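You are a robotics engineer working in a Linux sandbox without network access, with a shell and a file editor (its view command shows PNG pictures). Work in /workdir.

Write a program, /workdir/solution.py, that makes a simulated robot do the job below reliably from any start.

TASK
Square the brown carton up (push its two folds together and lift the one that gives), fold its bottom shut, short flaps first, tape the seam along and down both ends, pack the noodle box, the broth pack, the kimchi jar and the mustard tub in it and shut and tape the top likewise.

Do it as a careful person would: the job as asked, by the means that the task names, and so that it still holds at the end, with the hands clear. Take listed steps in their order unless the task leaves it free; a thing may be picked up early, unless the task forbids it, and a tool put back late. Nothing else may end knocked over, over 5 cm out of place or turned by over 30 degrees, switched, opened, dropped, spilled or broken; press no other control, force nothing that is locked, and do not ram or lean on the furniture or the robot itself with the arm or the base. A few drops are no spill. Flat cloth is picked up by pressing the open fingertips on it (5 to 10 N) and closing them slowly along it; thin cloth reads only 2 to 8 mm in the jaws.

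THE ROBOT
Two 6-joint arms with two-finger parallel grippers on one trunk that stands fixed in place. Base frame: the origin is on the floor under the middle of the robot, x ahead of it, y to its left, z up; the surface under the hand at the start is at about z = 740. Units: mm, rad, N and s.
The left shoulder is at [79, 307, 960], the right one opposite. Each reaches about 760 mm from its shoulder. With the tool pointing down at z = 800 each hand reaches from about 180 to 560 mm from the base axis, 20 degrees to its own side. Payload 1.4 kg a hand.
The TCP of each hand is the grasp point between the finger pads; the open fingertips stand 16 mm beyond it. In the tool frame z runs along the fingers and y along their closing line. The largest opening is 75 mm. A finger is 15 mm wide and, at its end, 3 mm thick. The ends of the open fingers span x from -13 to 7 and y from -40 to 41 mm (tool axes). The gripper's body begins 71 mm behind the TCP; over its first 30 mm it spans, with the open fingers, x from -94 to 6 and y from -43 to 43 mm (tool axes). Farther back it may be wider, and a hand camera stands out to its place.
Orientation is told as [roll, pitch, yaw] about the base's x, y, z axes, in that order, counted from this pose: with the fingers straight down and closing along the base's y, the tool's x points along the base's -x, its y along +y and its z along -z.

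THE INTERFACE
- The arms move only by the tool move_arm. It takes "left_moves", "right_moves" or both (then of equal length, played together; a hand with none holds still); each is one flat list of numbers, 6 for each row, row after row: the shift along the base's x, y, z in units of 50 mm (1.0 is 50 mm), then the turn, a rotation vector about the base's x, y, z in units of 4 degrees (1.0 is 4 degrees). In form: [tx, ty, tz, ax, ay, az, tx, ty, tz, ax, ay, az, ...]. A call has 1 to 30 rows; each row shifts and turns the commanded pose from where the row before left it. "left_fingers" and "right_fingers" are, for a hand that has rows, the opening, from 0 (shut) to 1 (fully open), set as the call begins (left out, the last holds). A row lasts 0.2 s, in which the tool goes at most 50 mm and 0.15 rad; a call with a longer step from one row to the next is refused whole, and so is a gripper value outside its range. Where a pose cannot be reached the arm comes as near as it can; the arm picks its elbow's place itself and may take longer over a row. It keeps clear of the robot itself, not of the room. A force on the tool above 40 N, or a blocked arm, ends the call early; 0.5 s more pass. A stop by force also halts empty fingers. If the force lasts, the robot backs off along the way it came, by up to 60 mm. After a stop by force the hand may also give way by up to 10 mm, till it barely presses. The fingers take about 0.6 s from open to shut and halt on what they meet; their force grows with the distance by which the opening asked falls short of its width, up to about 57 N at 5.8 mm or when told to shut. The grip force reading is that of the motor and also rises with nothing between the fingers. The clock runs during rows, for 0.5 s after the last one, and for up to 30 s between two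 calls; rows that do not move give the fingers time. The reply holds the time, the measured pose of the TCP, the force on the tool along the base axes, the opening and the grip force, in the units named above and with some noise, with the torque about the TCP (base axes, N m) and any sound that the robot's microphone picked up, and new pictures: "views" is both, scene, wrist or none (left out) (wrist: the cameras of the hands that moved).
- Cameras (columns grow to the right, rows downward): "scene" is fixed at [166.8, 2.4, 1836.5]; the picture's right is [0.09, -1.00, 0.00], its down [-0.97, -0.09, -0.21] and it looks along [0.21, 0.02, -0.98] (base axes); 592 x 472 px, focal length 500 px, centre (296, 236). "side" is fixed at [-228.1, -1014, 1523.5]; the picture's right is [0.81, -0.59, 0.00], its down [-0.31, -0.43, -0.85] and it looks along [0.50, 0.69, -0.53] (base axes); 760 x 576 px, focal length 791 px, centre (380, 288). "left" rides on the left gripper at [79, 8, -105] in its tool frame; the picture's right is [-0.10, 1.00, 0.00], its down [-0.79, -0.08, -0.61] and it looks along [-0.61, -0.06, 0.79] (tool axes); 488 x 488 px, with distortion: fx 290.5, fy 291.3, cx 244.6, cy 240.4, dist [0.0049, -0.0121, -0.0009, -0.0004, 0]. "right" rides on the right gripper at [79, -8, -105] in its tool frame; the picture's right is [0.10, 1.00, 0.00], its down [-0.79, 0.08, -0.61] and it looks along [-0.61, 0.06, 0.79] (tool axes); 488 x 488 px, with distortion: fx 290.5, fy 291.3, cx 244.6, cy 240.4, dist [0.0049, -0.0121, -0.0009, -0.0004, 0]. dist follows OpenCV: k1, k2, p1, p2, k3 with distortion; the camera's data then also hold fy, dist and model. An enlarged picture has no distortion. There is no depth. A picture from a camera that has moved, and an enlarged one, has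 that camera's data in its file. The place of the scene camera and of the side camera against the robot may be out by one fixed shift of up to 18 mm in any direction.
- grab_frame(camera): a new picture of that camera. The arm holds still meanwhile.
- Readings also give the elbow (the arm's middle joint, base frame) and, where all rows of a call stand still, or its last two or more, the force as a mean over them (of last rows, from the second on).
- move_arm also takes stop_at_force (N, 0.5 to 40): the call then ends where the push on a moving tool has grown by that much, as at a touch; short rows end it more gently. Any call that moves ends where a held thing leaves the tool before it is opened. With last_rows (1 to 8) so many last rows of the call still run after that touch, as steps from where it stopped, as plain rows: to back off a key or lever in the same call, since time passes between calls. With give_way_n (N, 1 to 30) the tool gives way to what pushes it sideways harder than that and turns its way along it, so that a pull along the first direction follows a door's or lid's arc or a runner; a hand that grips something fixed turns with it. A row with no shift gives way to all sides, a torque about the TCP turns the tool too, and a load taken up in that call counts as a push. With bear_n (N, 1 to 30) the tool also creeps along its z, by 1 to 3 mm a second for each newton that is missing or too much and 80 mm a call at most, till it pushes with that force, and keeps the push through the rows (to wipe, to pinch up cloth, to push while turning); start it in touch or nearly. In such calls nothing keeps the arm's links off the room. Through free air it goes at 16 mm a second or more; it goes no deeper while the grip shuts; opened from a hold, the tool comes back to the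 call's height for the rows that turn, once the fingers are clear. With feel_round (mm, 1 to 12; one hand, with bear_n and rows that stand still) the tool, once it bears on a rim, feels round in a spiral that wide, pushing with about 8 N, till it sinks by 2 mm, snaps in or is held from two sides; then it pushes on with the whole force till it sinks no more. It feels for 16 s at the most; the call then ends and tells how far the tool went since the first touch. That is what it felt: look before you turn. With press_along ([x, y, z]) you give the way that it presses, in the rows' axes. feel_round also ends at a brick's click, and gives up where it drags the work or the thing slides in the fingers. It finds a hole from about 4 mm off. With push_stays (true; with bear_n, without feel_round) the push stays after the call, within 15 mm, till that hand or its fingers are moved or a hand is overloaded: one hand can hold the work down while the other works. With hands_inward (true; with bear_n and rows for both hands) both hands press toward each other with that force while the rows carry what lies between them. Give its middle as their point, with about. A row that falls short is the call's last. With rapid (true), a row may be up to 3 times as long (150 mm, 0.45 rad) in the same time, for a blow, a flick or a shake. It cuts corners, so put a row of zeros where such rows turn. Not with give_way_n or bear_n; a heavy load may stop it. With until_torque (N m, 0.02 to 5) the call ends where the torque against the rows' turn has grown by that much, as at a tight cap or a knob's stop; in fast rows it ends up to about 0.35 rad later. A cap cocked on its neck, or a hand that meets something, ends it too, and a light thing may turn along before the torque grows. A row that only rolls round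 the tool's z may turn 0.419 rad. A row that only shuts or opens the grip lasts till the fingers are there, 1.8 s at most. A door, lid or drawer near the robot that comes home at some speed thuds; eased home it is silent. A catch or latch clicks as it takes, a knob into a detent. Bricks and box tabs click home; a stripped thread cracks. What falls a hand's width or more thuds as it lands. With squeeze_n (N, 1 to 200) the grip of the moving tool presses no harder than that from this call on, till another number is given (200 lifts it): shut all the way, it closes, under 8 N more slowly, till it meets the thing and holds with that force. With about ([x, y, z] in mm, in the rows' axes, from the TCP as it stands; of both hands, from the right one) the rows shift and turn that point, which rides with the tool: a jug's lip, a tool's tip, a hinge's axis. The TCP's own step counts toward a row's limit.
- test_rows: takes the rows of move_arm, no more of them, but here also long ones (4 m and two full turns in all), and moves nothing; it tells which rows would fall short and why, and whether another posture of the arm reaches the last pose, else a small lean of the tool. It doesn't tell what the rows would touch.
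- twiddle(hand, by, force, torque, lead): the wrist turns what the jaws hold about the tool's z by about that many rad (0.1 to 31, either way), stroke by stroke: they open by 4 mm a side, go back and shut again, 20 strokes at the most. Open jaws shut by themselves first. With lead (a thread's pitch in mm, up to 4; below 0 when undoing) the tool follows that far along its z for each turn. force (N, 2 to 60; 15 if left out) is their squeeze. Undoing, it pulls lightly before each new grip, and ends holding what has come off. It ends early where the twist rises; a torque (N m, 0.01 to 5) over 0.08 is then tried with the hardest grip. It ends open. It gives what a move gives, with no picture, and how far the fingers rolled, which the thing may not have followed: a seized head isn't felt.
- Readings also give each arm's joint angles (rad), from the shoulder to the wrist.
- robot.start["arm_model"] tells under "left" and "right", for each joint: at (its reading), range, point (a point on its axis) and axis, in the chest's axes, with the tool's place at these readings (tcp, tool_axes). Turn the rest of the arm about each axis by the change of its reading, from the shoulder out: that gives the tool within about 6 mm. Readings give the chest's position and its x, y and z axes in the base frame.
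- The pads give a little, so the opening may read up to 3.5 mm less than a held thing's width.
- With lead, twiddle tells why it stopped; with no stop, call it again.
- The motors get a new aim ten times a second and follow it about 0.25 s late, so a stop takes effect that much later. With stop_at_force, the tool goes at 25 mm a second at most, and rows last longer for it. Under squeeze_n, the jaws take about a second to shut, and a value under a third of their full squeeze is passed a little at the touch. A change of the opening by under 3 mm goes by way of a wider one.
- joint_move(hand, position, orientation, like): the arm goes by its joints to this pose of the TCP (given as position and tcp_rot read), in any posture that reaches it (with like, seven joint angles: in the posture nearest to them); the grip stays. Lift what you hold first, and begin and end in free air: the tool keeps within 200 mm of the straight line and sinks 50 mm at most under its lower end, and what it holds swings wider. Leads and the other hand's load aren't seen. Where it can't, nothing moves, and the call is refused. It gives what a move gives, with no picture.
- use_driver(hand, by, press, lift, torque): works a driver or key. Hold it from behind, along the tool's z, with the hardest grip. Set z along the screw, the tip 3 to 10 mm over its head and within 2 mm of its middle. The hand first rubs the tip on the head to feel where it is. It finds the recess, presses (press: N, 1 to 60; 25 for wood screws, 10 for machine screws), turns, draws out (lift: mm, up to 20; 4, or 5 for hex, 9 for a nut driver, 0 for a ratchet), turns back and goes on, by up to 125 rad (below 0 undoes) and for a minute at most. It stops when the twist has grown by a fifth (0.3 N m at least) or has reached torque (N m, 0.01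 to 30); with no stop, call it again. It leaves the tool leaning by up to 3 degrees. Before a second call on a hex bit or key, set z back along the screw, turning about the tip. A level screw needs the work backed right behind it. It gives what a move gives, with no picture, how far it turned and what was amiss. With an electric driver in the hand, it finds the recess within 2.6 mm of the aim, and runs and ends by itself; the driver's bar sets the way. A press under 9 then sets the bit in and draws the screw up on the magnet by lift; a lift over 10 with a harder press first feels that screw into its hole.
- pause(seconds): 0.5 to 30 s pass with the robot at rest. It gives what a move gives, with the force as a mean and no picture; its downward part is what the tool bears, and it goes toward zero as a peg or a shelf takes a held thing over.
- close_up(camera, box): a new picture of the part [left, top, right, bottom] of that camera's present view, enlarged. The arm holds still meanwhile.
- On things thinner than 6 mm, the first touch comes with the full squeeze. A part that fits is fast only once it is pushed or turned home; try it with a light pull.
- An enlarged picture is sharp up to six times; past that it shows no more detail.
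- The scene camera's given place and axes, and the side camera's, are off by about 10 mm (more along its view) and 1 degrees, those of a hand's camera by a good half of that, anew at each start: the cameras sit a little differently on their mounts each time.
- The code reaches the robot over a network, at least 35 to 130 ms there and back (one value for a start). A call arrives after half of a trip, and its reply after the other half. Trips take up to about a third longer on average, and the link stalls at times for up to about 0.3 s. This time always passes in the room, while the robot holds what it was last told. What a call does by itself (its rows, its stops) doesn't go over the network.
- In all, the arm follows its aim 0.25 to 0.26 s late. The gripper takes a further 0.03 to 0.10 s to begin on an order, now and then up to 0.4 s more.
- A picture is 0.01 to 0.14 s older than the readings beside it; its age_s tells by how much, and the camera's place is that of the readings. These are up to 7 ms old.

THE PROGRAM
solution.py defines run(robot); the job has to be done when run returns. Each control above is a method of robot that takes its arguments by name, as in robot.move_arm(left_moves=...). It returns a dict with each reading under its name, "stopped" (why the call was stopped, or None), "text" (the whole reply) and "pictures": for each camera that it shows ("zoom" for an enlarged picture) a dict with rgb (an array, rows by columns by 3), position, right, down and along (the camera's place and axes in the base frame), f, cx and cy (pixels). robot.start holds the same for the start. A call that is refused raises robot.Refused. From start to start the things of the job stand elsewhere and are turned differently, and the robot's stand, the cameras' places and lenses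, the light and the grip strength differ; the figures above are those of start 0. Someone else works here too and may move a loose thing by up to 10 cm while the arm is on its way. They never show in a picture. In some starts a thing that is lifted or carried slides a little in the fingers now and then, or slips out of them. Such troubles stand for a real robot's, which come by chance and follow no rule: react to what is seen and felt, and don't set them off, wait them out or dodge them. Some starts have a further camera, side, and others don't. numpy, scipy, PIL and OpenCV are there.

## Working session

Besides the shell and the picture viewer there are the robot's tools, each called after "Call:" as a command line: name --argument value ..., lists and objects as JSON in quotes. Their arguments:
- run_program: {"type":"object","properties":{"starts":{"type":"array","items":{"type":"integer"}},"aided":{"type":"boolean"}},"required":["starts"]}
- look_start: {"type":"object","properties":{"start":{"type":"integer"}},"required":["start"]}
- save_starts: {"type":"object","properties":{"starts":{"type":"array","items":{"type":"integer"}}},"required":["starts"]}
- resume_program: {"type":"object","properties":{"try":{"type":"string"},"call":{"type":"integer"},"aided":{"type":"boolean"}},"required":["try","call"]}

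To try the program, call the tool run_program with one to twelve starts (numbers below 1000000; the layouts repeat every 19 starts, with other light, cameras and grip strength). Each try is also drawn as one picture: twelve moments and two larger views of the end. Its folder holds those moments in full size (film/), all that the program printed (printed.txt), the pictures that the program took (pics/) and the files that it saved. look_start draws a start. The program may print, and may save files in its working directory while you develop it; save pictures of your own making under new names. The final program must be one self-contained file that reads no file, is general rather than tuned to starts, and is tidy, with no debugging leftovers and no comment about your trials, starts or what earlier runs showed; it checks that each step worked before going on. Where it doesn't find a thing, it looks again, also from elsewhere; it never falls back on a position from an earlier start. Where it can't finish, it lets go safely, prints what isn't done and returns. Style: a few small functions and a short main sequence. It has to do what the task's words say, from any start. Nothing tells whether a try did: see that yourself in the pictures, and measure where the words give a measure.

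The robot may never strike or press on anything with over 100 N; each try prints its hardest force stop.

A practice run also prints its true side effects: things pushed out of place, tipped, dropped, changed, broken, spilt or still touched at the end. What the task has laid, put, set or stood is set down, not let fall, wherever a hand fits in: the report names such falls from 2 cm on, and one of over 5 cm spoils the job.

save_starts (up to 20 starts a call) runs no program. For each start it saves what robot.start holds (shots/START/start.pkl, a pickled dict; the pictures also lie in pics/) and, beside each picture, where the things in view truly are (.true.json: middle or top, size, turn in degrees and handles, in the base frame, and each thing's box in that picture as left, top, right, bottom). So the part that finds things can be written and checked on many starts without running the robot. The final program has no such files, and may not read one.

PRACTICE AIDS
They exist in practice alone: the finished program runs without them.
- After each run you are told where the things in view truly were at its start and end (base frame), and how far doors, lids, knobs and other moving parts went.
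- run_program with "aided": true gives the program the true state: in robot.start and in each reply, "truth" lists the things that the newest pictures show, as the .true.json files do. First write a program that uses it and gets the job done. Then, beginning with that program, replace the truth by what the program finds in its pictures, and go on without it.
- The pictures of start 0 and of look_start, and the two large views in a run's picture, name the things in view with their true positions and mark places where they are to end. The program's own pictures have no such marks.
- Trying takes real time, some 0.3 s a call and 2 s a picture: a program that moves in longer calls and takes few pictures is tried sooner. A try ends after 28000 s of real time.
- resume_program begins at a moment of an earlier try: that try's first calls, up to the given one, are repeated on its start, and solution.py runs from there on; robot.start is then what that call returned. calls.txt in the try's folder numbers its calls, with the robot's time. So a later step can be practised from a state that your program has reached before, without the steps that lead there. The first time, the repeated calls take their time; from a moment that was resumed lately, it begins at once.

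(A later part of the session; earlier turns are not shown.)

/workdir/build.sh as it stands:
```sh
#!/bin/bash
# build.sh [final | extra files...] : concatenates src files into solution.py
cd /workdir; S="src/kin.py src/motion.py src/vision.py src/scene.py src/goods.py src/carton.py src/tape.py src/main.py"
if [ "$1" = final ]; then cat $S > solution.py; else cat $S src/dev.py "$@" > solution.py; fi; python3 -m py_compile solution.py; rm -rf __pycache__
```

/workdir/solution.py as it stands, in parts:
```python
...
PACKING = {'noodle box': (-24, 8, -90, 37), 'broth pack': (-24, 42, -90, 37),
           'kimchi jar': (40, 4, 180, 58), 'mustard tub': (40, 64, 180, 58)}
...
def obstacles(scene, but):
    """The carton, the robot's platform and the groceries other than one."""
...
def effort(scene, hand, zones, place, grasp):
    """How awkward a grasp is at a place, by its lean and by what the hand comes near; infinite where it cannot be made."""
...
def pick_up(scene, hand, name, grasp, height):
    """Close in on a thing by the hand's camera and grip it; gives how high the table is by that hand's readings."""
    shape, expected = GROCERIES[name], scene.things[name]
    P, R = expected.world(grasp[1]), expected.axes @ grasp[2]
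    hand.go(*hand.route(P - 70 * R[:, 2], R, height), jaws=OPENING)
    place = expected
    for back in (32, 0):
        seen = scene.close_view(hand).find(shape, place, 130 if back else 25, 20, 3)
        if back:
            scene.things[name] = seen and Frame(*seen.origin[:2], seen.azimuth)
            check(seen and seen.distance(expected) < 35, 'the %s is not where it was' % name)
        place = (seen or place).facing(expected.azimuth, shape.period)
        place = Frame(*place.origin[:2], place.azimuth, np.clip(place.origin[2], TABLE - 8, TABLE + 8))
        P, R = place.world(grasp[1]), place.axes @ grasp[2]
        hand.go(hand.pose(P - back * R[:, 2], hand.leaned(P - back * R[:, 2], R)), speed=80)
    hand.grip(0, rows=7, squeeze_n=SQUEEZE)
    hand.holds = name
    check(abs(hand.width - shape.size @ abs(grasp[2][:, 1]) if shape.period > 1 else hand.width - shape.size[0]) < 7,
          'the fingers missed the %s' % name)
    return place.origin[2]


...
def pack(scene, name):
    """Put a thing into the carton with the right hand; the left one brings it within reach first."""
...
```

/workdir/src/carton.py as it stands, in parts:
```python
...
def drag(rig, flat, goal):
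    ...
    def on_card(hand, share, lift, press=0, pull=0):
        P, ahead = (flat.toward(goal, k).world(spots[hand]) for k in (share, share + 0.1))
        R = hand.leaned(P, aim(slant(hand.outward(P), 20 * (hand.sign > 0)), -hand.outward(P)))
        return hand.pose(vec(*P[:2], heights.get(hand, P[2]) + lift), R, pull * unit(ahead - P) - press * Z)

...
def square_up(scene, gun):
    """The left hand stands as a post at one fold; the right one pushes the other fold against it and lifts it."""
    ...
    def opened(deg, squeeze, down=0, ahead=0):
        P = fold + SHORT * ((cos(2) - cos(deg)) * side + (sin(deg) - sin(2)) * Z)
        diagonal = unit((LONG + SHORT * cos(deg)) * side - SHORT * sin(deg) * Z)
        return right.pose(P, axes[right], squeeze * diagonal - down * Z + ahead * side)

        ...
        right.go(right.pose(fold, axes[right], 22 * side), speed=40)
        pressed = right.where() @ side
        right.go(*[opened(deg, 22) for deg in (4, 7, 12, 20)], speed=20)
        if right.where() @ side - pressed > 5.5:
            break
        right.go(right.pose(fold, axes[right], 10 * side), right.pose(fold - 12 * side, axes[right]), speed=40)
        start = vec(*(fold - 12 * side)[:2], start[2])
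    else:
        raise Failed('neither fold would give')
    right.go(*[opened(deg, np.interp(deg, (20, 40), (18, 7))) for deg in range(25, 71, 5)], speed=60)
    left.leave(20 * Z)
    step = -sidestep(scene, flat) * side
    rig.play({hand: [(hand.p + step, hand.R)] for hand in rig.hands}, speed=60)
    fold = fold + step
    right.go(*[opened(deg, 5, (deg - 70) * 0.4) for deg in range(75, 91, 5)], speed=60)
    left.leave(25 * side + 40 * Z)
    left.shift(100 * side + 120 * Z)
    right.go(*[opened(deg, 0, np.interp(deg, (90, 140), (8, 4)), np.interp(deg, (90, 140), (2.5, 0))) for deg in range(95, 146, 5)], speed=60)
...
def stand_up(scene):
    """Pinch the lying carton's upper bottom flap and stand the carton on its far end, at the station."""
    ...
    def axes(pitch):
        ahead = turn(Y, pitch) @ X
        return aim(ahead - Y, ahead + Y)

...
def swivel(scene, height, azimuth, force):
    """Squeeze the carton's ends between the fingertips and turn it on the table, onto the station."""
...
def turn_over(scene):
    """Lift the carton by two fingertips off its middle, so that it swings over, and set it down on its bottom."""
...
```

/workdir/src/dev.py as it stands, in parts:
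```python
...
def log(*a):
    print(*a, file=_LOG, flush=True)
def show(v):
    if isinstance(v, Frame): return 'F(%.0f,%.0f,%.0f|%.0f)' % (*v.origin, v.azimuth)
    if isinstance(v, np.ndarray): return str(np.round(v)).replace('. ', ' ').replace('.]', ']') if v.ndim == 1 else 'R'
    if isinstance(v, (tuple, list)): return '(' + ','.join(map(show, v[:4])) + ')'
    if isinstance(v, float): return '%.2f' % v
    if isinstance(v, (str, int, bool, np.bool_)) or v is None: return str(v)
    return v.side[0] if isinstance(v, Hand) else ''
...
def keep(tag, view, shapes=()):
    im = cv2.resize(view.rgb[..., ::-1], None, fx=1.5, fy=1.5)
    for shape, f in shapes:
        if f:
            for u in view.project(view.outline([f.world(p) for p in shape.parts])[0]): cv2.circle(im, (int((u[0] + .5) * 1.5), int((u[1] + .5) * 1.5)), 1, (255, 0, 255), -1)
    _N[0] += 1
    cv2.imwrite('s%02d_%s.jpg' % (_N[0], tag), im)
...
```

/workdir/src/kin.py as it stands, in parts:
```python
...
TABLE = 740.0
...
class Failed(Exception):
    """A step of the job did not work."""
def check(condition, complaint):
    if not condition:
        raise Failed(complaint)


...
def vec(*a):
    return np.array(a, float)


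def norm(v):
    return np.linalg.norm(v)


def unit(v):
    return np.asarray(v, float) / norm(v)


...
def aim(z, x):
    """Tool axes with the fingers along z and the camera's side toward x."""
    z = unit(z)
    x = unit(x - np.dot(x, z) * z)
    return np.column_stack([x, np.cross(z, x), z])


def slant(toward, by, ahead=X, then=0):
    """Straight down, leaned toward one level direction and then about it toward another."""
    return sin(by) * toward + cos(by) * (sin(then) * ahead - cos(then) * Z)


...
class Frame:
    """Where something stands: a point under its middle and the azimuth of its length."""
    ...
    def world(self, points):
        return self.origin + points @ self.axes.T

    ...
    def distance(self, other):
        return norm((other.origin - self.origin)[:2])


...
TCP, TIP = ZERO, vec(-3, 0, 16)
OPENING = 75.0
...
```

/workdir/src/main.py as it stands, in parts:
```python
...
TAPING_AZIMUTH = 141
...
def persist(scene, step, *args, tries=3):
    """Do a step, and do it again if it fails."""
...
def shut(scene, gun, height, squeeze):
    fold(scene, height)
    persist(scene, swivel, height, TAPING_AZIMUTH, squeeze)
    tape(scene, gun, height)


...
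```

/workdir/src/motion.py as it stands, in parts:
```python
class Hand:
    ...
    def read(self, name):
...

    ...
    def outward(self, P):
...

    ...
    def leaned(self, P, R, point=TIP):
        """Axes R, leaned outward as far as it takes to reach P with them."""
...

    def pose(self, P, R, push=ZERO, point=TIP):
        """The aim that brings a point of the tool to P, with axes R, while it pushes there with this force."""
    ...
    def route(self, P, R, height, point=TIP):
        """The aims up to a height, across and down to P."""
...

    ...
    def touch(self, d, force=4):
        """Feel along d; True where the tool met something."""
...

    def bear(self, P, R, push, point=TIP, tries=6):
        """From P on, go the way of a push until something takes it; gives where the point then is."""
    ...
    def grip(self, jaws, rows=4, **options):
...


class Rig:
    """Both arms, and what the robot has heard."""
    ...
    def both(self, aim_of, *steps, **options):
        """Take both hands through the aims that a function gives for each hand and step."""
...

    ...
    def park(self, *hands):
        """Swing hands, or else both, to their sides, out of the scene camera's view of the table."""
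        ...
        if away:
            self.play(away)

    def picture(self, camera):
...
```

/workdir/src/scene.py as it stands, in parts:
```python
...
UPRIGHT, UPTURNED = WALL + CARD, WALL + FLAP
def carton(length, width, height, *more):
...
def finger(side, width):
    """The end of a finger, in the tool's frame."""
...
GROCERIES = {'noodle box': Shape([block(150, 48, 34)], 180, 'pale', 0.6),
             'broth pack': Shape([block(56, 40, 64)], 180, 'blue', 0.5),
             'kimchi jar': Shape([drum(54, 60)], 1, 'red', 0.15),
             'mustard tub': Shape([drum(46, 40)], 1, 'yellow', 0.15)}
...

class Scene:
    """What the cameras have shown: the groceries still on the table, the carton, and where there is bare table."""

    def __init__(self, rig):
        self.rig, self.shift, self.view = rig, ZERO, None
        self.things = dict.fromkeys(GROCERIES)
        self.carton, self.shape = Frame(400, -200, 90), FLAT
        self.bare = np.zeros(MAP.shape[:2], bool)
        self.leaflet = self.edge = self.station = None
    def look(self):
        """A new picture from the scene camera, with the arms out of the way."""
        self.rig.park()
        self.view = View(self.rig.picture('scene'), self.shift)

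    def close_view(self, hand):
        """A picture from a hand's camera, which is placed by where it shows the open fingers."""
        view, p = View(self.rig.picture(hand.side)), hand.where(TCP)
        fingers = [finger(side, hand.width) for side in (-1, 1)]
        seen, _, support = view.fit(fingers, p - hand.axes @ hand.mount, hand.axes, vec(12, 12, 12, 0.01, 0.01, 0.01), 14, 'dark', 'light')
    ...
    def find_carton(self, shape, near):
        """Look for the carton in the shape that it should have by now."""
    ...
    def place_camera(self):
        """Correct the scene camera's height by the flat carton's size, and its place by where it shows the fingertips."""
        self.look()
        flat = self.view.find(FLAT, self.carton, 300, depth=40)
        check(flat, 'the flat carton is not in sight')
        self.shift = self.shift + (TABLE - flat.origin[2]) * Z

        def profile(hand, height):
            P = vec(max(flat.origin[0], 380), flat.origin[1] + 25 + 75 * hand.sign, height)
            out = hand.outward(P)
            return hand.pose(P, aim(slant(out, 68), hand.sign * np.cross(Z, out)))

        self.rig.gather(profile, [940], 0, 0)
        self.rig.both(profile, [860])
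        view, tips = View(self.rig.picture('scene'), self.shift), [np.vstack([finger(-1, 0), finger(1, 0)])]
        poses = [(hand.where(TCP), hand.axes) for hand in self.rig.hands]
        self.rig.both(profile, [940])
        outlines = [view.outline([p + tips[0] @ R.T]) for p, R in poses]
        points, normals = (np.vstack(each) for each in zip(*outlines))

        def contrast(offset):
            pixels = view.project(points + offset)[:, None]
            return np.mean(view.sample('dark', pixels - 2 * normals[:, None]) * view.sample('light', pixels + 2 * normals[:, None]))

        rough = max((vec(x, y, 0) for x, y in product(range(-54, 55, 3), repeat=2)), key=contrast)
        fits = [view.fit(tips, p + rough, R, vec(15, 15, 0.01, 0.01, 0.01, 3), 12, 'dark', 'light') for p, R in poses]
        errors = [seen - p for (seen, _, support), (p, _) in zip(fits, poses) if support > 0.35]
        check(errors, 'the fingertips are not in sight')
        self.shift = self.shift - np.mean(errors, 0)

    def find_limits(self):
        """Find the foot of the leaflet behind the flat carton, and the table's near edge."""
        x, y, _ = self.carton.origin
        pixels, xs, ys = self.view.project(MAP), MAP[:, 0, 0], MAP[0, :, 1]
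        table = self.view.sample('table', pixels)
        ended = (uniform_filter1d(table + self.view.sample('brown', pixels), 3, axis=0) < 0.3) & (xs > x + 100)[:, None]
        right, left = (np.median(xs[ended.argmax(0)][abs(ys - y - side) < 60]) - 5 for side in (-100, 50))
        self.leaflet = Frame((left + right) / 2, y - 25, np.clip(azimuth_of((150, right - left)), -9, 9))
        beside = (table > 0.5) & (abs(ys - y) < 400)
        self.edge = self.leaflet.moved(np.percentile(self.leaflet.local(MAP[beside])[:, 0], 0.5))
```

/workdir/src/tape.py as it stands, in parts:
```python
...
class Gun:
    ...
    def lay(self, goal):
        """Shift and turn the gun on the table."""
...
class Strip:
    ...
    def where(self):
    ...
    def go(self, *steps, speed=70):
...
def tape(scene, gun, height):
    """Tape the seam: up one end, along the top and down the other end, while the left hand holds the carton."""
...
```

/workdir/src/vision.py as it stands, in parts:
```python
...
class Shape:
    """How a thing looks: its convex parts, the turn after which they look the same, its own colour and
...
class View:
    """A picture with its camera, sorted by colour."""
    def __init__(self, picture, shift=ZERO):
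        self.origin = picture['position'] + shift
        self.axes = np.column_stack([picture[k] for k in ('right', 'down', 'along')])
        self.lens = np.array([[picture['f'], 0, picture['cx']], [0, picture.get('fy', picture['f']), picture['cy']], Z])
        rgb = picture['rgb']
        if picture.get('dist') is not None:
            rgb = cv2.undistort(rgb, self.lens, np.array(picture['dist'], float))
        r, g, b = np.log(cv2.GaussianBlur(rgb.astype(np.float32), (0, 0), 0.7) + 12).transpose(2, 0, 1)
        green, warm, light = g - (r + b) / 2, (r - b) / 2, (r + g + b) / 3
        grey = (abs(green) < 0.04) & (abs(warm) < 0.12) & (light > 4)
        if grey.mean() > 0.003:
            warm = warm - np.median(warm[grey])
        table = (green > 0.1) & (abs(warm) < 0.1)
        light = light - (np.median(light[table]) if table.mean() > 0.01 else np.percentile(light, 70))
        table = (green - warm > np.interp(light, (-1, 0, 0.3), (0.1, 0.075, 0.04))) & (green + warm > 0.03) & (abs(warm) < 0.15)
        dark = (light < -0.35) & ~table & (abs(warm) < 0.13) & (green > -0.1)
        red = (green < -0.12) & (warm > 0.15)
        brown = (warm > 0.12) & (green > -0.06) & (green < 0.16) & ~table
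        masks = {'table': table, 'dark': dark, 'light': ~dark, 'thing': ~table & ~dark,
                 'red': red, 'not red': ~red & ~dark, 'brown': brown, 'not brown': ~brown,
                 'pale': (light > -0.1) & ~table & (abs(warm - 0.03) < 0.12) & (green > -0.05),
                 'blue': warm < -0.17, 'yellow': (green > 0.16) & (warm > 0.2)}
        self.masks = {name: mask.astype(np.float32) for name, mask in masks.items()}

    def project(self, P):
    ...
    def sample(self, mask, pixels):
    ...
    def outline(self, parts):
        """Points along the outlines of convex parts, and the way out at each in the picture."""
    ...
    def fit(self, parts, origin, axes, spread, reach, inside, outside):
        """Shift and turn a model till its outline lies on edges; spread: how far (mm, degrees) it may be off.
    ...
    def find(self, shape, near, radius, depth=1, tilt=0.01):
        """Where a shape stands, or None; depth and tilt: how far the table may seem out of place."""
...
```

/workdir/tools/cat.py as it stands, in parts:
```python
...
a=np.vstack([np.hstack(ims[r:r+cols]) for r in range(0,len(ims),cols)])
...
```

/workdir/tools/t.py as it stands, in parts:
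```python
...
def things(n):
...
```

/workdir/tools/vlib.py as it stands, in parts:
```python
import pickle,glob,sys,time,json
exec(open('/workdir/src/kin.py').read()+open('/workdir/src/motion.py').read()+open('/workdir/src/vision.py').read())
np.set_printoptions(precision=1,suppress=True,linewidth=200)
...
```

Call:
run_program --starts '[6,0]' --aided true

```text
start 6: the program crashed; ended at 66 s after 35 calls; force stops 0; side effects: none; picture: runs/062_start6/film.png
truly, at the start (base frame, mm): brown carton middle [396.0, -35.0, 742.0], turned -90.0 degrees; noodle box middle [411.0, 259.0, 757.0], turned -8.0 degrees; brown carton inside top [346.0, -35.0, 818.0], turned -90.0 degrees; broth pack middle [429.0, 158.0, 772.0], turned -113.0 degrees; kimchi jar middle [604.0, 205.0, 770.0], turned -64.0 degrees; mustard tub middle [568.0, 332.0, 760.0], turned -113.0 degrees; brown carton front bottom flap middle [302.0, -35.0, 742.0], turned to 0.0 degrees (shut 90.0, open 0.0); brown carton left bottom flap middle [306.0, 0.0, 748.0], turned to 0.0 degrees (shut 90.0, open 0.0); brown carton back bottom flap middle [301.0, -185.0, 751.0], turned to 0.0 degrees (shut 90.0, open 0.0); brown carton left wall middle [396.0, 0.0, 748.0], turned to 2.0 degrees (shut 90.0, open 0.0); brown carton right bottom flap middle [305.0, -220.0, 744.0], turned to -0.0 degrees (shut 90.0, open 0.0); brown carton back wall middle [395.0, -185.0, 751.0], turned to 178.0 degrees (shut 90.0, open 0.0); splash pan middle [375.0, 410.0, 749.0], turned -78.0 degrees; brown carton right wall middle [395.0, -221.0, 744.0], turned to 2.0 degrees (shut 90.0, open 0.0); brown carton left top flap middle [486.0, -1.0, 748.0], turned to 0.0 degrees (shut 90.0, open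 0.0); brown carton front top flap middle [490.0, -36.0, 742.0], turned to 0.0 degrees (shut 90.0, open 0.0)
truly, at the end (base frame, mm): brown carton middle [396.0, -35.0, 742.0], turned -90.0 degrees; noodle box middle [411.0, 259.0, 757.0], turned -8.0 degrees; brown carton inside top [346.0, -35.0, 818.0], turned -90.0 degrees; broth pack middle [429.0, 158.0, 772.0], turned -113.0 degrees; kimchi jar middle [604.0, 205.0, 770.0], turned -64.0 degrees; mustard tub middle [568.0, 332.0, 760.0], turned -113.0 degrees; brown carton left top flap middle [486.0, -1.0, 748.0], turned to 0.0 degrees (shut 90.0, open 0.0); brown carton left wall middle [396.0, 0.0, 748.0], turned to 2.0 degrees (shut 90.0, open 0.0); brown carton front top flap middle [490.0, -36.0, 742.0], turned to 0.0 degrees (shut 90.0, open 0.0); brown carton left bottom flap middle [306.0, 0.0, 748.0], turned to 0.0 degrees (shut 90.0, open 0.0); brown carton front bottom flap middle [302.0, -35.0, 742.0], turned to 0.0 degrees (shut 90.0, open 0.0); carton leaflet middle [716.0, -79.0, 873.0], turned -95.0 degrees; splash pan middle [375.0, 410.0, 749.0], turned -78.0 degrees; brown carton back top flap middle [489.0, -186.0, 751.0], turned to 0.0 degrees (shut 90.0, open 0.0); kimchi pot middle [165.0, -745.0, 763.0], turned -90.0 degrees; brown carton back wall middle [395.0, -185.0, 751.0], turned to 178.0 degrees (shut 90.0, open 0.0)
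truly, parts that move: brown carton front bottom flap turns from 90 (shut) to 0 (open) degrees: 0 at the start, 0 to 0 on the way, 0 at the end; brown carton left bottom flap turns from 90 (shut) to 0 (open) degrees: 0 at the start, 0 to 0 on the way, 0 at the end; brown carton back bottom flap turns from 90 (shut) to 0 (open) degrees: 0 at the start, 0 to 0 on the way, 0 at the end; brown carton left wall turns from 90 (shut) to 0 (open) degrees: 2 at the start, 2 to 2 on the way, 2 at the end; brown carton right bottom flap turns from 90 (shut) to 0 (open) degrees: -0 at the start, -0 to -0 on the way, -0 at the end; brown carton back wall turns from 90 (shut) to 0 (open) degrees: 178 at the start, 178 to 178 on the way, 178 at the end; brown carton right wall turns from 90 (shut) to 0 (open) degrees: 2 at the start, 2 to 2 on the way, 2 at the end; brown carton left top flap turns from 90 (shut) to 0 (open) degrees: 0 at the start, 0 to 0 on the way, 0 at the end
Trying again: the broth pack is not where it was
Trying again: the broth pack is not where it was
Traceback (most recent call last):
  File "solution.py", line 1380, in run
    square_up(scene, gun.home)
    ~~~~~~~~~^^^^^^^^^^^^^^^^^
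  File "solution.py", line 1288, in g
    try: r = f(*a, **k)
             ~^^^^^^^^^
  File "solution.py", line 841, in square_up
    flat, rig = lay_ready(scene, gun), scene.rig
                ~~~~~~~~~^^^^^^^^^^^^
  File "solution.py", line 824, in lay_ready
    clear(scene, swept + [Zone(fold.moved(b=-25), 150, 190), Zone(fold.moved(-sidestep(scene, goal)), 210, 290), turning_zone(scene)])
    ~~~~~^^^^^^^^^^^^^^^^^^^^^^^^^^^^^^^^^^^^^^^^^^^^^^^^^^^^^^^^^^^^^^^^^^^^^^^^^^^^^^^^^^^^^^^^^^^^^^^^^^^^^^^^^^^^^^^^^^^^^^^^^^^^^
  File "solution.py", line 754, in clear
    persist(scene, move_aside, name, lambda place: min(zone.gap(footprint(name, place)) for zone in taboo) > 10)
    ~~~~~~~^^^^^^^^^^^^^^^^^^^^^^^^^^^^^^^^^^^^^^^^^^^^^^^^^^^^^^^^^^^^^^^^^^^^^^^^^^^^^^^^^^^^^^^^^^^^^^^^^^^^^
  File "solution.py", line 1231, in persist
    return step(scene, *args)
  File "solution.py", line 740, in move_aside
    table = pick_up(scene, hand, name, grasp, CARRY_HEIGHT)
  File "solution.py", line 1288, in g
    try: r = f(*a, **k)
             ~^^^^^^^^^
  File "solution.py", line 716, in pick_up
    check(seen and seen.distance(expected) < 35, 'the %s is not where it was' % name)
    ~~~~~^^^^^^^^^^^^^^^^^^^^^^^^^^^^^^^^^^^^^^^^^^^^^^^^^^^^^^^^^^^^^^^^^^^^^^^^^^^^
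  File "solution.py", line 25, in check
    raise Failed(complaint)
<run_path>.Failed: the broth pack is not where it was

start 0: the program crashed; ended at 125 s after 61 calls; force stops 0; side effects: none; picture: runs/062_start0/film.png
truly, at the start (base frame, mm): noodle box middle [392.0, 62.0, 757.0], turned -1.0 degrees; brown carton inside top [400.0, -180.0, 818.0], turned -107.0 degrees; broth pack middle [307.0, -72.0, 772.0], turned 24.0 degrees; kimchi jar middle [460.0, -22.0, 770.0], turned -100.0 degrees; mustard tub middle [569.0, -18.0, 760.0], turned 170.0 degrees; brown carton back bottom flap middle [314.0, -310.0, 751.0], turned to 0.0 degrees (shut 90.0, open 0.0); brown carton back wall middle [403.0, -338.0, 751.0], turned to 178.0 degrees (shut 90.0, open 0.0); tie ring middle [358.0, 385.0, 746.0], turned -45.0 degrees; brown carton right bottom flap middle [307.0, -345.0, 744.0], turned to -0.0 degrees (shut 90.0, open 0.0); brown carton right wall middle [393.0, -372.0, 744.0], turned to 2.0 degrees (shut 90.0, open 0.0); brown carton front bottom flap middle [358.0, -167.0, 742.0], turned to 0.0 degrees (shut 90.0, open 0.0); brown carton back top flap middle [493.0, -366.0, 751.0], turned to 0.0 degrees (shut 90.0, open 0.0); brown carton left bottom flap middle [372.0, -135.0, 748.0], turned to 0.0 degrees (shut 90.0, open 0.0); brown carton left wall middle [458.0, -162.0, 748.0], turned to 2.0 degrees (shut 90.0, open 0.0); brown carton right top flap middle [479.0, -398.0, 744.0], turned to -0.0 degrees (shut 90.0, open 0.0); brown carton front top flap middle [537.0, -223.0, 742.0], turned to 0.0 degrees (shut 90.0, open 0.0)
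truly, at the end (base frame, mm): brown carton middle [401.0, -189.0, 742.0], turned -91.0 degrees; noodle box middle [392.0, 62.0, 757.0], turned -1.0 degrees; brown carton inside top [351.0, -189.0, 818.0], turned -91.0 degrees; broth pack middle [516.0, 213.0, 772.0], turned -5.0 degrees; kimchi jar middle [483.0, 135.0, 770.0], turned -100.0 degrees; mustard tub middle [569.0, -18.0, 760.0], turned 170.0 degrees; brown carton back wall middle [399.0, -339.0, 751.0], turned to 178.0 degrees (shut 90.0, open 0.0); brown carton right wall middle [399.0, -375.0, 744.0], turned to 2.0 degrees (shut 90.0, open 0.0); brown carton left wall middle [401.0, -154.0, 748.0], turned to 2.0 degrees (shut 90.0, open 0.0); brown carton back bottom flap middle [305.0, -338.0, 751.0], turned to 0.0 degrees (shut 90.0, open 0.0); brown carton back top flap middle [493.0, -340.0, 751.0], turned to 0.0 degrees (shut 90.0, open 0.0); brown carton right bottom flap middle [309.0, -373.0, 744.0], turned to 0.0 degrees (shut 90.0, open 0.0); brown carton right top flap middle [489.0, -375.0, 744.0], turned to -0.0 degrees (shut 90.0, open 0.0); brown carton left bottom flap middle [311.0, -153.0, 748.0], turned to 0.0 degrees (shut 90.0, open 0.0); brown carton left top flap middle [491.0, -155.0, 748.0], turned to 0.0 degrees (shut 90.0, open 0.0); brown carton front bottom flap middle [307.0, -188.0, 742.0], turned to 0.1 degrees (shut 90.0, open 0.0)
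truly, parts that move: brown carton back bottom flap turns from 90 (shut) to 0 (open) degrees: 0 at the start, 0 to 0 on the way, 0 at the end; brown carton back wall turns from 90 (shut) to 0 (open) degrees: 178 at the start, 178 to 178 on the way, 178 at the end; brown carton right bottom flap turns from 90 (shut) to 0 (open) degrees: -0 at the start, -0 to -0 on the way, 0 at the end; brown carton right wall turns from 90 (shut) to 0 (open) degrees: 2 at the start, 2 to 2 on the way, 2 at the end; brown carton front bottom flap turns from 90 (shut) to 0 (open) degrees: 0 at the start, 0 to 0.1 on the way, 0.1 at the end; brown carton back top flap turns from 90 (shut) to 0 (open) degrees: 0 at the start, 0 to 0 on the way, 0 at the end; brown carton left bottom flap turns from 90 (shut) to 0 (open) degrees: 0 at the start, 0 to 0 on the way, 0 at the end; brown carton left wall turns from 90 (shut) to 0 (open) degrees: 2 at the start, 2 to 2 on the way, 2 at the end
Traceback (most recent call last):
  File "solution.py", line 1380, in run
    square_up(scene, gun.home)
    ~~~~~~~~~^^^^^^^^^^^^^^^^^
  File "solution.py", line 1288, in g
    try: r = f(*a, **k)
             ~^^^^^^^^^
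  File "solution.py", line 862, in square_up
    fold = right.bear(start + height * Z, axes[right], 6 * side, tries=8)
  File "solution.py", line 1288, in g
    try: r = f(*a, **k)
             ~^^^^^^^^^
  File "solution.py", line 277, in bear
    raise Failed('the %s hand did not meet the carton' % self.side)
<run_path>.Failed: the right hand did not meet the carton
```

```bash
cd /workdir; cat >> src/dev.py <<'E'
def guarded(f):
    def run(robot):
        try: f(robot)
        except Exception: log(traceback.format_exc()[-700:])
    return run
E
cat > lg.sh <<'E'
#!/bin/bash
# lg.sh start [lines] : log of the newest run of a start
cd /workdir; d=$(ls -d runs/*_start$1 | tail -1); echo "== $d"; tail -${2:-60} $d/log.txt | cut -c1-${W:-190}
E
cat > mv.sh <<'E'
#!/bin/bash
# mv.sh start pattern : moves of the newest run
cd /workdir; d=$(ls -d runs/*_start$1 | tail -1); grep -E "${2:-.}" $d/moves.txt | tail -${3:-40} | cut -c1-${W:-190}
E
cat > pv.sh <<'E'
#!/bin/bash
# pv.sh cols scale start:glob ... : montage of saved pictures of the newest runs
cd /workdir; c=$1; s=$2; shift 2; f=""; for a in "$@"; do d=$(ls -d runs/*_start${a%%:*} | tail -1); f="$f $(ls $d/${a#*:})"; done; python3 tools/cat.py view/a.png $c $s $f
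E
chmod +x *.sh; ./lg.sh 6; ./lg.sh 0; ./mv.sh 0 . 24; ./pv.sh 4 0.6 '6:s0[1-4]*' '0:s0[3-6]*'
```

```text
== runs/062_start6
 13#6 place_camera  -> None [ 47 -14  -6]
 19#8 find_limits  -> None F(669,-159,740|-5)F(282,-127,740|-5)
 23#10   wrist red tape F(405,-396,737|-4) true ([396.0, -401.0, 769.0], -1.0, 0)
 24#11 survey  ->  F(405,-106,740|90)nooF(463,234,740|-8)[411.0, 259.0, 757.0] broF(478,133,740|64)[429.0, 158.0, 772.0] kimF(654,183,740|-0)[604.0, 205.0, 770.0] musF(618,309,740|-0)[568.0,
{'name': 'red tape gun', 'centre': [490.0, -385.0, 769.0], 'size': [307.0, 125.0, 58.0], 'yaw': -1.0, 'tilt': 0, 'foot_top_z': [740.0, 798.0], 'handles': [[396.0, -401.0, 769.0]]} []
 26#13 find_carton F(449,-134,740|90) -> F(449,-134,740|90) sup1.00 
 26#13 plan_move broth pack -> ((0.00,[ 0  0 45],R),F(530,315,740|66)) 
 33#15   wrist broth pa F(425,165,729|70) true ([429.0, 158.0, 772.0], -113.0, 0)
 33#15 pick_up l broth pack (0.00,[ 0  0 45],R) 875 FAILED Failed the broth pack is not where it was
 44#23 back_off  -> None 
 44#23 plan_move broth pack -> ((0.00,[ 0  0 45],R),F(515,315,740|54)) 
 49#25   wrist broth pa F(425,165,728|70) true ([429.0, 158.0, 772.0], -113.0, 0)
 49#25 pick_up l broth pack (0.00,[ 0  0 45],R) 875 FAILED Failed the broth pack is not where it was
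 60#33 back_off  -> None 
 60#33 plan_move broth pack -> ((0.00,[ 0  0 45],R),F(515,315,740|54)) 
 66#35   wrist broth pa F(425,165,728|70) true ([429.0, 158.0, 772.0], -113.0, 0)
 66#35 pick_up l broth pack (0.00,[ 0  0 45],R) 875 FAILED Failed the broth pack is not where it was
 66#35 square_up F(405,-396,740|-4) FAILED Failed the broth pack is not where it was
== runs/062_start0
 12#6 place_camera  -> None [  0  -6 -13]
 19#8 find_limits  -> None F(650,-295,740|0)F(255,-295,740|0)
 22#10   wrist red tape F(405,-607,735|6) true ([403.0, -596.0, 769.0], 1.0, 0)
 24#11 survey  ->  F(400,-170,740|90)nooF(393,58,740|-0)[392.0, 62.0, 757.0] broF(312,-80,740|27)[307.0, -72.0, 772.0] kimF(466,-26,740|0)[460.0, -22.0, 770.0] musF(573,-19,740|-0)[569.0, -1
{'name': 'red tape gun', 'centre': [496.0, -577.0, 769.0], 'size': [307.0, 125.0, 58.0], 'yaw': 1.0, 'tilt': 0, 'foot_top_z': [740.0, 798.0], 'handles': [[403.0, -596.0, 769.0]]} []
 25#13 find_carton F(433,-270,740|74) -> F(433,-270,740|74) sup0.99 rW=2
 25#13 plan_move kimchi jar -> ((0.00,[ 0  0 41],R),F(485,135,740|0)) 
 33#15   wrist kimchi j F(462,-25,739|-0) true ([460.0, -22.0, 770.0], -100.0, 0)
 34#17   wrist kimchi j F(462,-23,738|0) true ([460.0, -22.0, 770.0], -100.0, 0)
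 39#19 pick_up l kimchi jar (0.00,[ 0  0 41],R) 875 -> 737.97 w53.1 mount[ 0  3 10]
 46#22 let_go l 26 -> None [485 135 776]
 48#24 plan_move broth pack -> ((0.00,[ 0  0 45],R),F(515,210,740|-3)) 
 54#26   wrist broth pa F(305,-80,734|27) true ([307.0, -72.0, 772.0], 24.0, 0)
 56#28   wrist broth pa F(303,-80,734|27) true ([307.0, -72.0, 772.0], 24.0, 0)
 60#30 pick_up l broth pack (0.00,[ 0  0 45],R) 875 -> 734.02 w55.8 mount[ 1  2 10]
 69#33 let_go l 26 -> None [514 209 781]
 77#37 find_carton F(433,-270,740|74) -> F(433,-270,740|74) sup1.00 rW=2
 93#43 drag F(433,-270,740|74) F(400,-270,740|90) -> None 
 98#45 find_carton F(400,-270,740|90) -> F(407,-268,740|91) sup1.00 rW=2
125#61 bear r [ 408 -468  749] R [-0  6  0] FAILED Failed the right hand did not meet the carton
125#61 square_up F(405,-607,740|6) FAILED Failed the right hand did not meet the carton
 77#36 look l tip[ 180  533 1009] F[0 1 0] w66 
 83#38 drag l tip[ 434 -111  811] F[ 1 -1 -0] w0 SLACK-0.21 | r tip[ 397 -392  879] F[-1 -0 -1] w0 
 84#39 drag l tip[ 466 -147  768] F[-2  3  0] w0 | r tip[ 401 -393  768] F[-1 -0  0] w0 
 86#40 shift l tip[ 467 -150  759] F[ 0 -1  2] w0 stopped in row 6 (left hand): the force on the tool changed by as much as was asked; the c
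 88#41 shift r tip[ 401 -393  752] F[-1 -0 -0] w0 stopped in row 8 (right hand): the force on the tool changed by as much as was asked; the 
 91#42 drag l tip[ 398 -143  757] F[-0  2  4] w0 | r tip[ 412 -396  751] F[ 2 -1  7] w0 
 93#43 drag l tip[ 371 -105  830] F[ 1 -1 -1] w0 SLACK-0.21 | r tip[ 401 -391  882] F[ 0 -1 -0] w0 
 98#44 look l tip[ 179  534 1006] F[1 0 0] w0 | r tip[ 178 -534 1007] F[-0  2 -0] w0 
104#46 square_up l tip[405 -69 891] F[-0  1  0] w4 | r tip[ 409 -468  890] F[-1  1 -0] w0 
105#47 square_up l tip[405 -69 766] F[-1  0  1] w4 | r tip[ 408 -469  764] F[-1 -0  1] w0 
108#48 shift r tip[ 408 -468  741] F[-0  0  0] w0 stopped in row 10 (right hand): the force on the tool changed by as much as was asked; the
108#49 shift r tip[ 409 -468  761] F[ 1 -1 -0] w0 
111#50 shift l tip[404 -69 749] F[-1  0  1] w4 stopped in row 8 (left hand): the force on the tool changed by as much as was asked; the c
114#51 grip l tip[403 -70 747] F[-3  6 14] w4 
114#52 settle r tip[ 408 -467  750] F[-2  1  2] w0 
115#53 settle r tip[ 408 -469  749] F[-1  0  0] w0 
116#54 bear r tip[ 403 -446  757] F[-2  2  1] w0 
118#55 bear r tip[ 402 -424  756] F[ 0 -0 -2] w0 
119#56 bear r tip[ 402 -404  756] F[ 1 -1 -1] w0 
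120#57 bear r tip[ 401 -383  756] F[-1  1 -1] w0 
121#58 bear r tip[ 401 -363  757] F[ 1 -1 -1] w0 
122#59 bear r tip[ 402 -341  755] F[ 0 -1  0] w0 
124#60 bear r tip[ 401 -320  756] F[ 1  0 -1] w0 
125#61 bear r tip[ 402 -301  756] F[-0 -1 -1] w0 
(878, 2132, 3)
```

View /workdir/view/a.png

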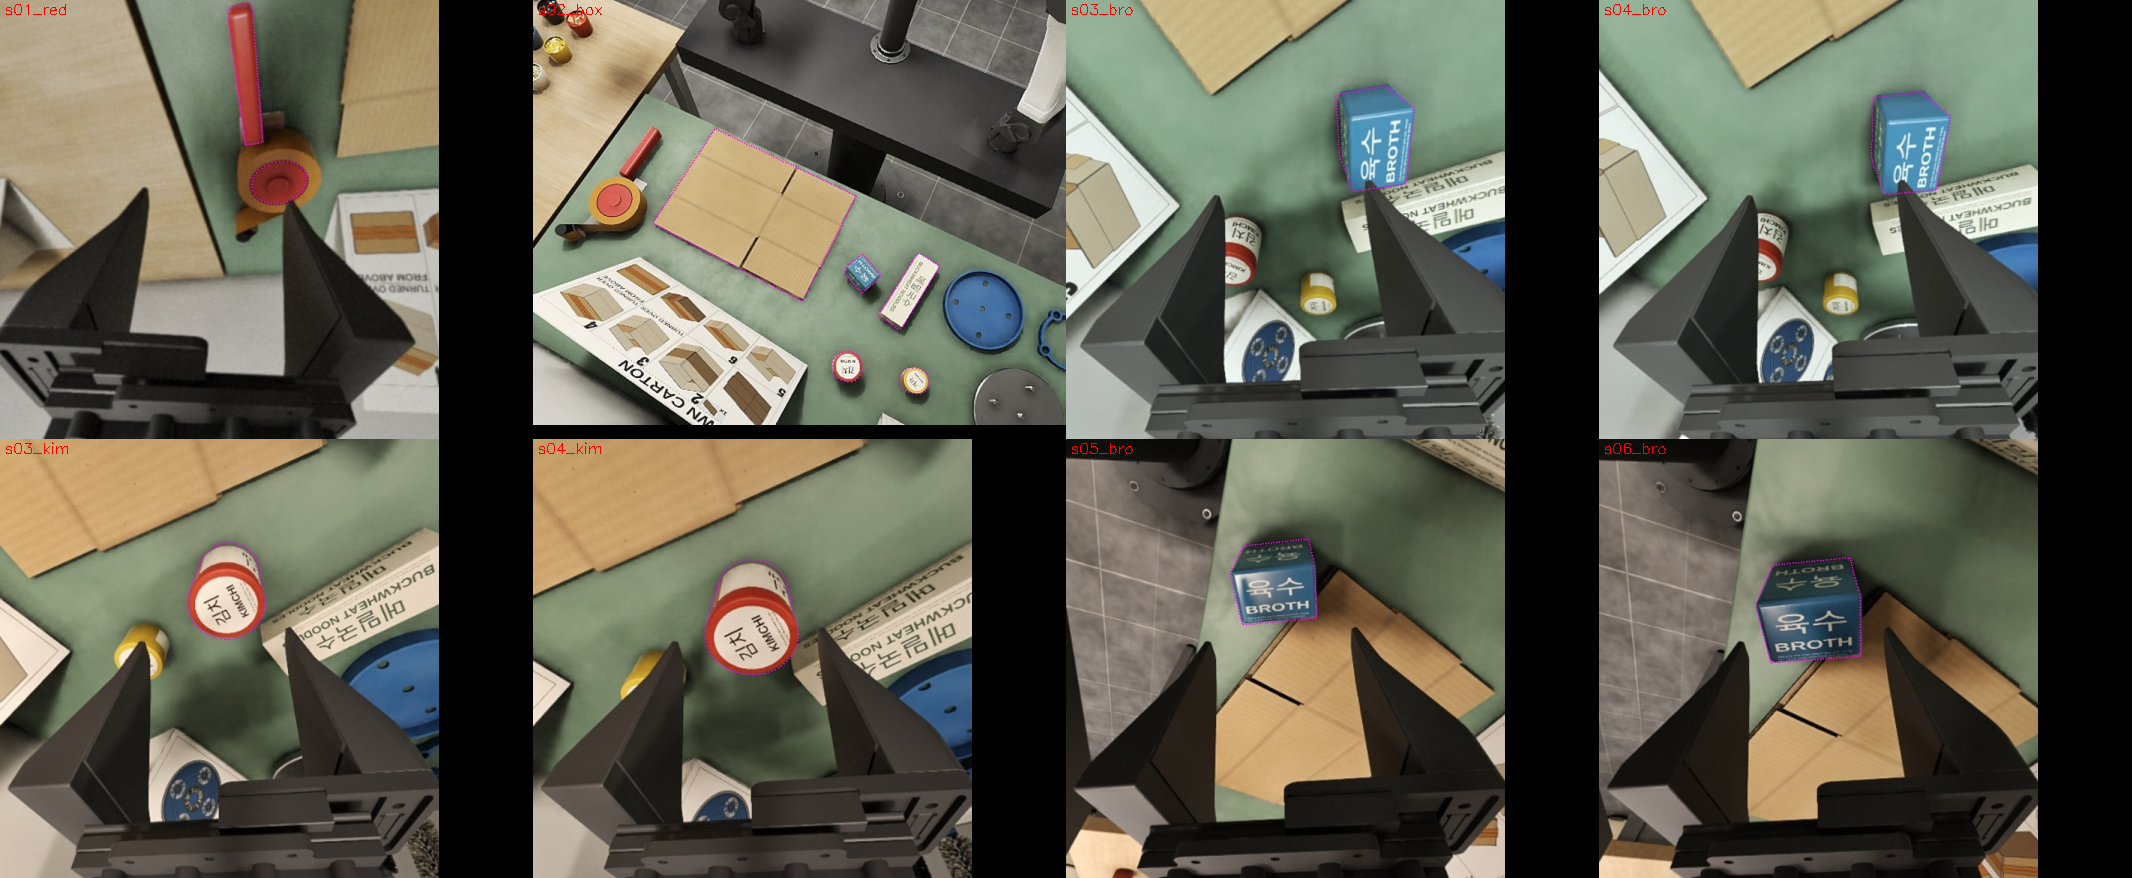

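```bash
cd /workdir; ls runs/062_start6/pics | head -12; python3 - <<'E'
import glob,cv2,numpy as np
ims=[cv2.resize(cv2.imread(sorted(glob.glob(f'runs/062_start{s}/pics/*scene.png'))[2]),None,fx=1.6,fy=1.6,interpolation=cv2.INTER_CUBIC) for s in (6,0)]
cv2.imwrite('view/a.png',np.hstack(ims))
E
head -4 runs/062_start6/moves.txt
```

```text
000_left.json
000_left.png
000_right.json
000_right.png
000_scene.json
000_scene.png
000_side.json
000_side.png
002_scene.json
002_scene.png
006_scene.json
006_scene.png
  4#1 look l tip[ 178  534 1005] F[-0  0 -0] w75 | r tip[ 179 -534 1006] F[1 0 0] w75 
 10#3 place_camera l tip[401 -19 939] F[ 0 -1  0] w0 | r tip[ 403 -169  938] F[-2  0  2] w0 
 12#4 place_camera l tip[402 -18 860] F[ 0 -1  1] w0 | r tip[ 402 -169  862] F[ 0 -0  2] w0 
 13#6 place_camera l tip[403 -18 937] F[-0 -0 -1] w0 | r tip[ 403 -170  939] F[-0  0 -1] w0 
```

View /workdir/view/a.png

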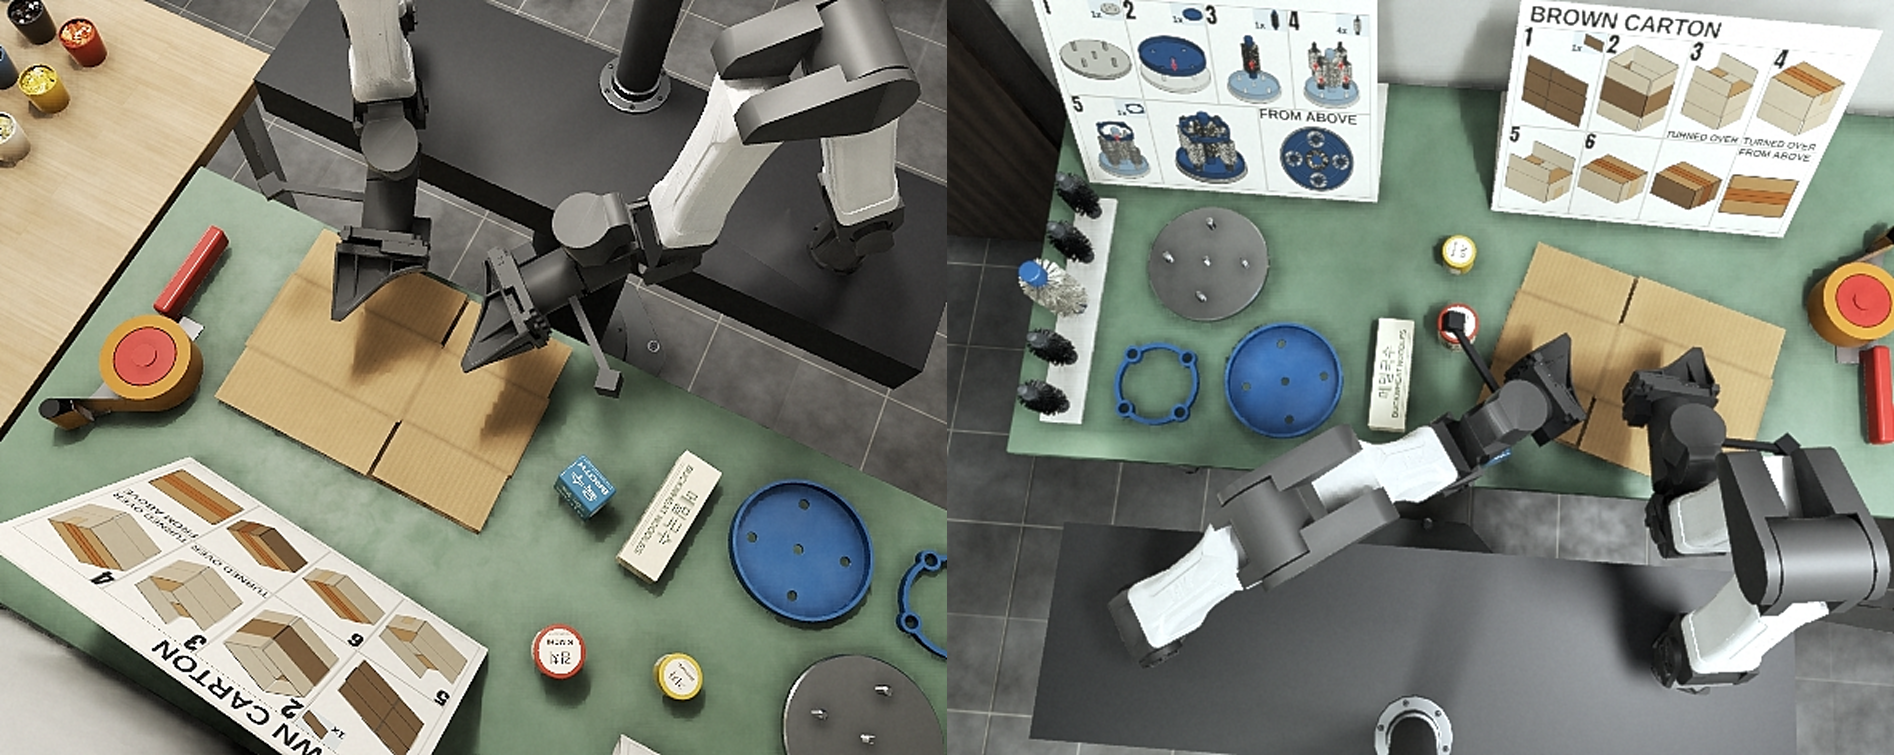

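```bash
cd /workdir; cat > ed.py <<'E'
import sys
def sub(f, a, b, n=1):
    p='/workdir/src/'+f+'.py'; s=open(p).read()
    assert s.count(a)>=1, ('missing', f, a[:60])
    assert n==0 or s.count(a)==n, ('count', s.count(a), a[:60])
    open(p,'w').write(s.replace(a,b))
def between(f, a, z, b):
    p='/workdir/src/'+f+'.py'; s=open(p).read(); i=s.index(a); j=s.index(z,i) if z else len(s)
    open(p,'w').write(s[:i]+b+s[j:])
E
python3 - <<'E'
from ed import *
sub('vision',"        masks = {'table': table, 'dark': dark, 'light': ~dark, 'thing': ~table & ~dark,\n","        grey = (light < 0.1) & ~table & (abs(warm) < 0.1) & (green > -0.1)\n        masks = {'table': table, 'dark': dark, 'light': ~dark, 'thing': ~table & ~dark, 'grey': grey, 'not grey': ~grey,\n")
sub('vision',"        grey = (abs(green) < 0.04) & (abs(warm) < 0.12) & (light > 4)\n        if grey.mean() > 0.003:\n            warm = warm - np.median(warm[grey])","        white = (abs(green) < 0.04) & (abs(warm) < 0.12) & (light > 4)\n        if white.mean() > 0.003:\n            warm = warm - np.median(warm[white])")
between('scene',"        view, tips = View(","    def find_limits","""        view = View(self.rig.picture('scene'), self.shift)
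        poses = [(hand.where(TCP), hand.axes) for hand in self.rig.hands]
        self.rig.both(profile, [940])
        self.shift = self.shift - fingertip_offset(view, poses)

""")
sub('scene',"class Scene:",'''def fingertip_offset(view, poses):
    """How far from these poses of the shut hands a picture shows their fingertips."""
    tips = np.vstack([finger(-1, 0), finger(1, 0)])
    points, normals = view.outline([p + tips @ R.T for p, R in poses])

    def contrast(offset):
        pixels, step = view.project(points + offset)[:, None], 2 * normals[:, None]
        return np.mean(view.sample('grey', pixels - step) * view.sample('not grey', pixels + step))

    rough = max((vec(x, y, 0) for x, y in product(range(-48, 49, 3), repeat=2)), key=contrast)
    fits = [view.fit([tips], p + rough, R, vec(15, 15, 0.01, 0.01, 0.01, 3), 12, 'grey', 'not grey') for p, R in poses]
    offsets = [seen - p for (seen, _, support), (p, _) in zip(fits, poses) if support > 0.4]
    check(offsets, 'the fingertips are not in sight')
    return np.mean(offsets, 0)


class Scene:''')
between('goods',"    shape, expected = GROCERIES[name]","    hand.grip(0, rows=7",'''    shape, place = GROCERIES[name], scene.things[name]

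    def behind(distance):
        R = place.axes @ grasp[2]
        P = place.world(grasp[1]) - distance * R[:, 2]
        return P, hand.leaned(P, R)

    hand.go(*hand.route(*behind(70), height), jaws=OPENING)
    for radius, distances in ((130, (70, 32)), (25, (32, 0))):
        seen = scene.close_view(hand).find(shape, place, radius, 20, 3)
        if not seen and radius > 25:
            scene.things[name] = None
            raise Failed('the %s is not where it was' % name)
        x, y, z = (seen or place).origin
        place = Frame(x, y, (seen or place).azimuth, np.clip(z, TABLE - 10, TABLE + 10))
        if place.distance(scene.things[name]) > 25:
            scene.things[name] = Frame(x, y, place.azimuth)
            check(effort(scene, hand, obstacles(scene, name), scene.things[name], grasp) < np.inf, 'the %s has moved' % name)
        hand.go(*[hand.pose(*behind(distance)) for distance in distances], speed=90)
''')
sub('carton',"""        R = hand.leaned(P, aim(slant(hand.outward(P), 20 * (hand.sign > 0)), -hand.outward(P)))
        return hand.pose(vec(*P[:2], heights.get(hand, P[2]) + lift), R, pull * unit(ahead - P) - press * Z)""","""        way, P = unit(ahead - P), vec(*P[:2], heights.get(hand, P[2]) + lift)
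        R = hand.leaned(P, aim(slant(hand.outward(P), 15 * (hand.sign > 0)), -hand.outward(P)))
        return hand.pose(P, R, pull * way - press * Z)""")
between('carton',"        fold = right.bear(start","    else:\n        raise Failed('neither","""        check(right.touch(70 * side, 3), 'the right hand did not meet the fold')
        fold = right.where()
        right.go(right.pose(fold, axes[right], 22 * side), speed=40)
        pressed = right.where()
        check(norm(pressed - fold) < 15, 'the right hand slipped off the fold')
        right.go(*[opened(deg, 22) for deg in (4, 7, 12, 20)], speed=20)
        advance = (right.where() - pressed) @ side
        check(advance < 25, 'the right hand slipped off the fold')
        if advance > 5.5:
            break
        right.go(right.pose(fold, axes[right], 10 * side), right.pose(fold - 12 * side, axes[right]), speed=40)
        start = vec(*(fold - 12 * side)[:2], start[2])
""")
open('src/dev.py','a').write('''_offset = fingertip_offset
def fingertip_offset(view, poses):
    d = _offset(view, poses); tips = np.vstack([finger(-1, 0), finger(1, 0)])
    fits = [view.fit([tips], p + d, R, vec(15, 15, 0.01, 0.01, 0.01, 3), 12, 'grey', 'not grey') for p, R in poses]
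    log('tips', *[show(f[0] - p) + '%.2f' % f[2] for f, (p, R) in zip(fits, poses)])
    keep('tips', view, [(Shape([p + d + tips @ R.T], 1, '', 1), Frame(0, 0, 0, 0)) for p, R in poses])
    return d
''')
E
cat > exp/a1.py <<'E'
@guarded
def run(robot):
    scene = Scene(Rig(robot))
    gun = persist(scene, survey)
    pickle.dump((scene.bare, scene.carton.__dict__, scene.leaflet.__dict__, scene.edge.__dict__, gun.home.__dict__, {n: f and f.__dict__ for n, f in scene.things.items()}), open('survey.pkl', 'wb'))
    square_up(scene, gun.home)
    stand_up(scene)
    fold(scene, UPTURNED)
    swivel(scene, UPTURNED, TAPING_AZIMUTH, 4)
    tape(scene, gun, UPTURNED)
    swivel(scene, UPTURNED, 92, 4)
    turn_over(scene)
    for name in PACKING: pack(scene, name)
    scene.find_carton(scene.shape, scene.carton)
    shut(scene, gun, UPRIGHT, 8)
    gun.lay(gun.home)
    scene.rig.park()
E
./build.sh exp/a1.py
```

```text
(no output)
```

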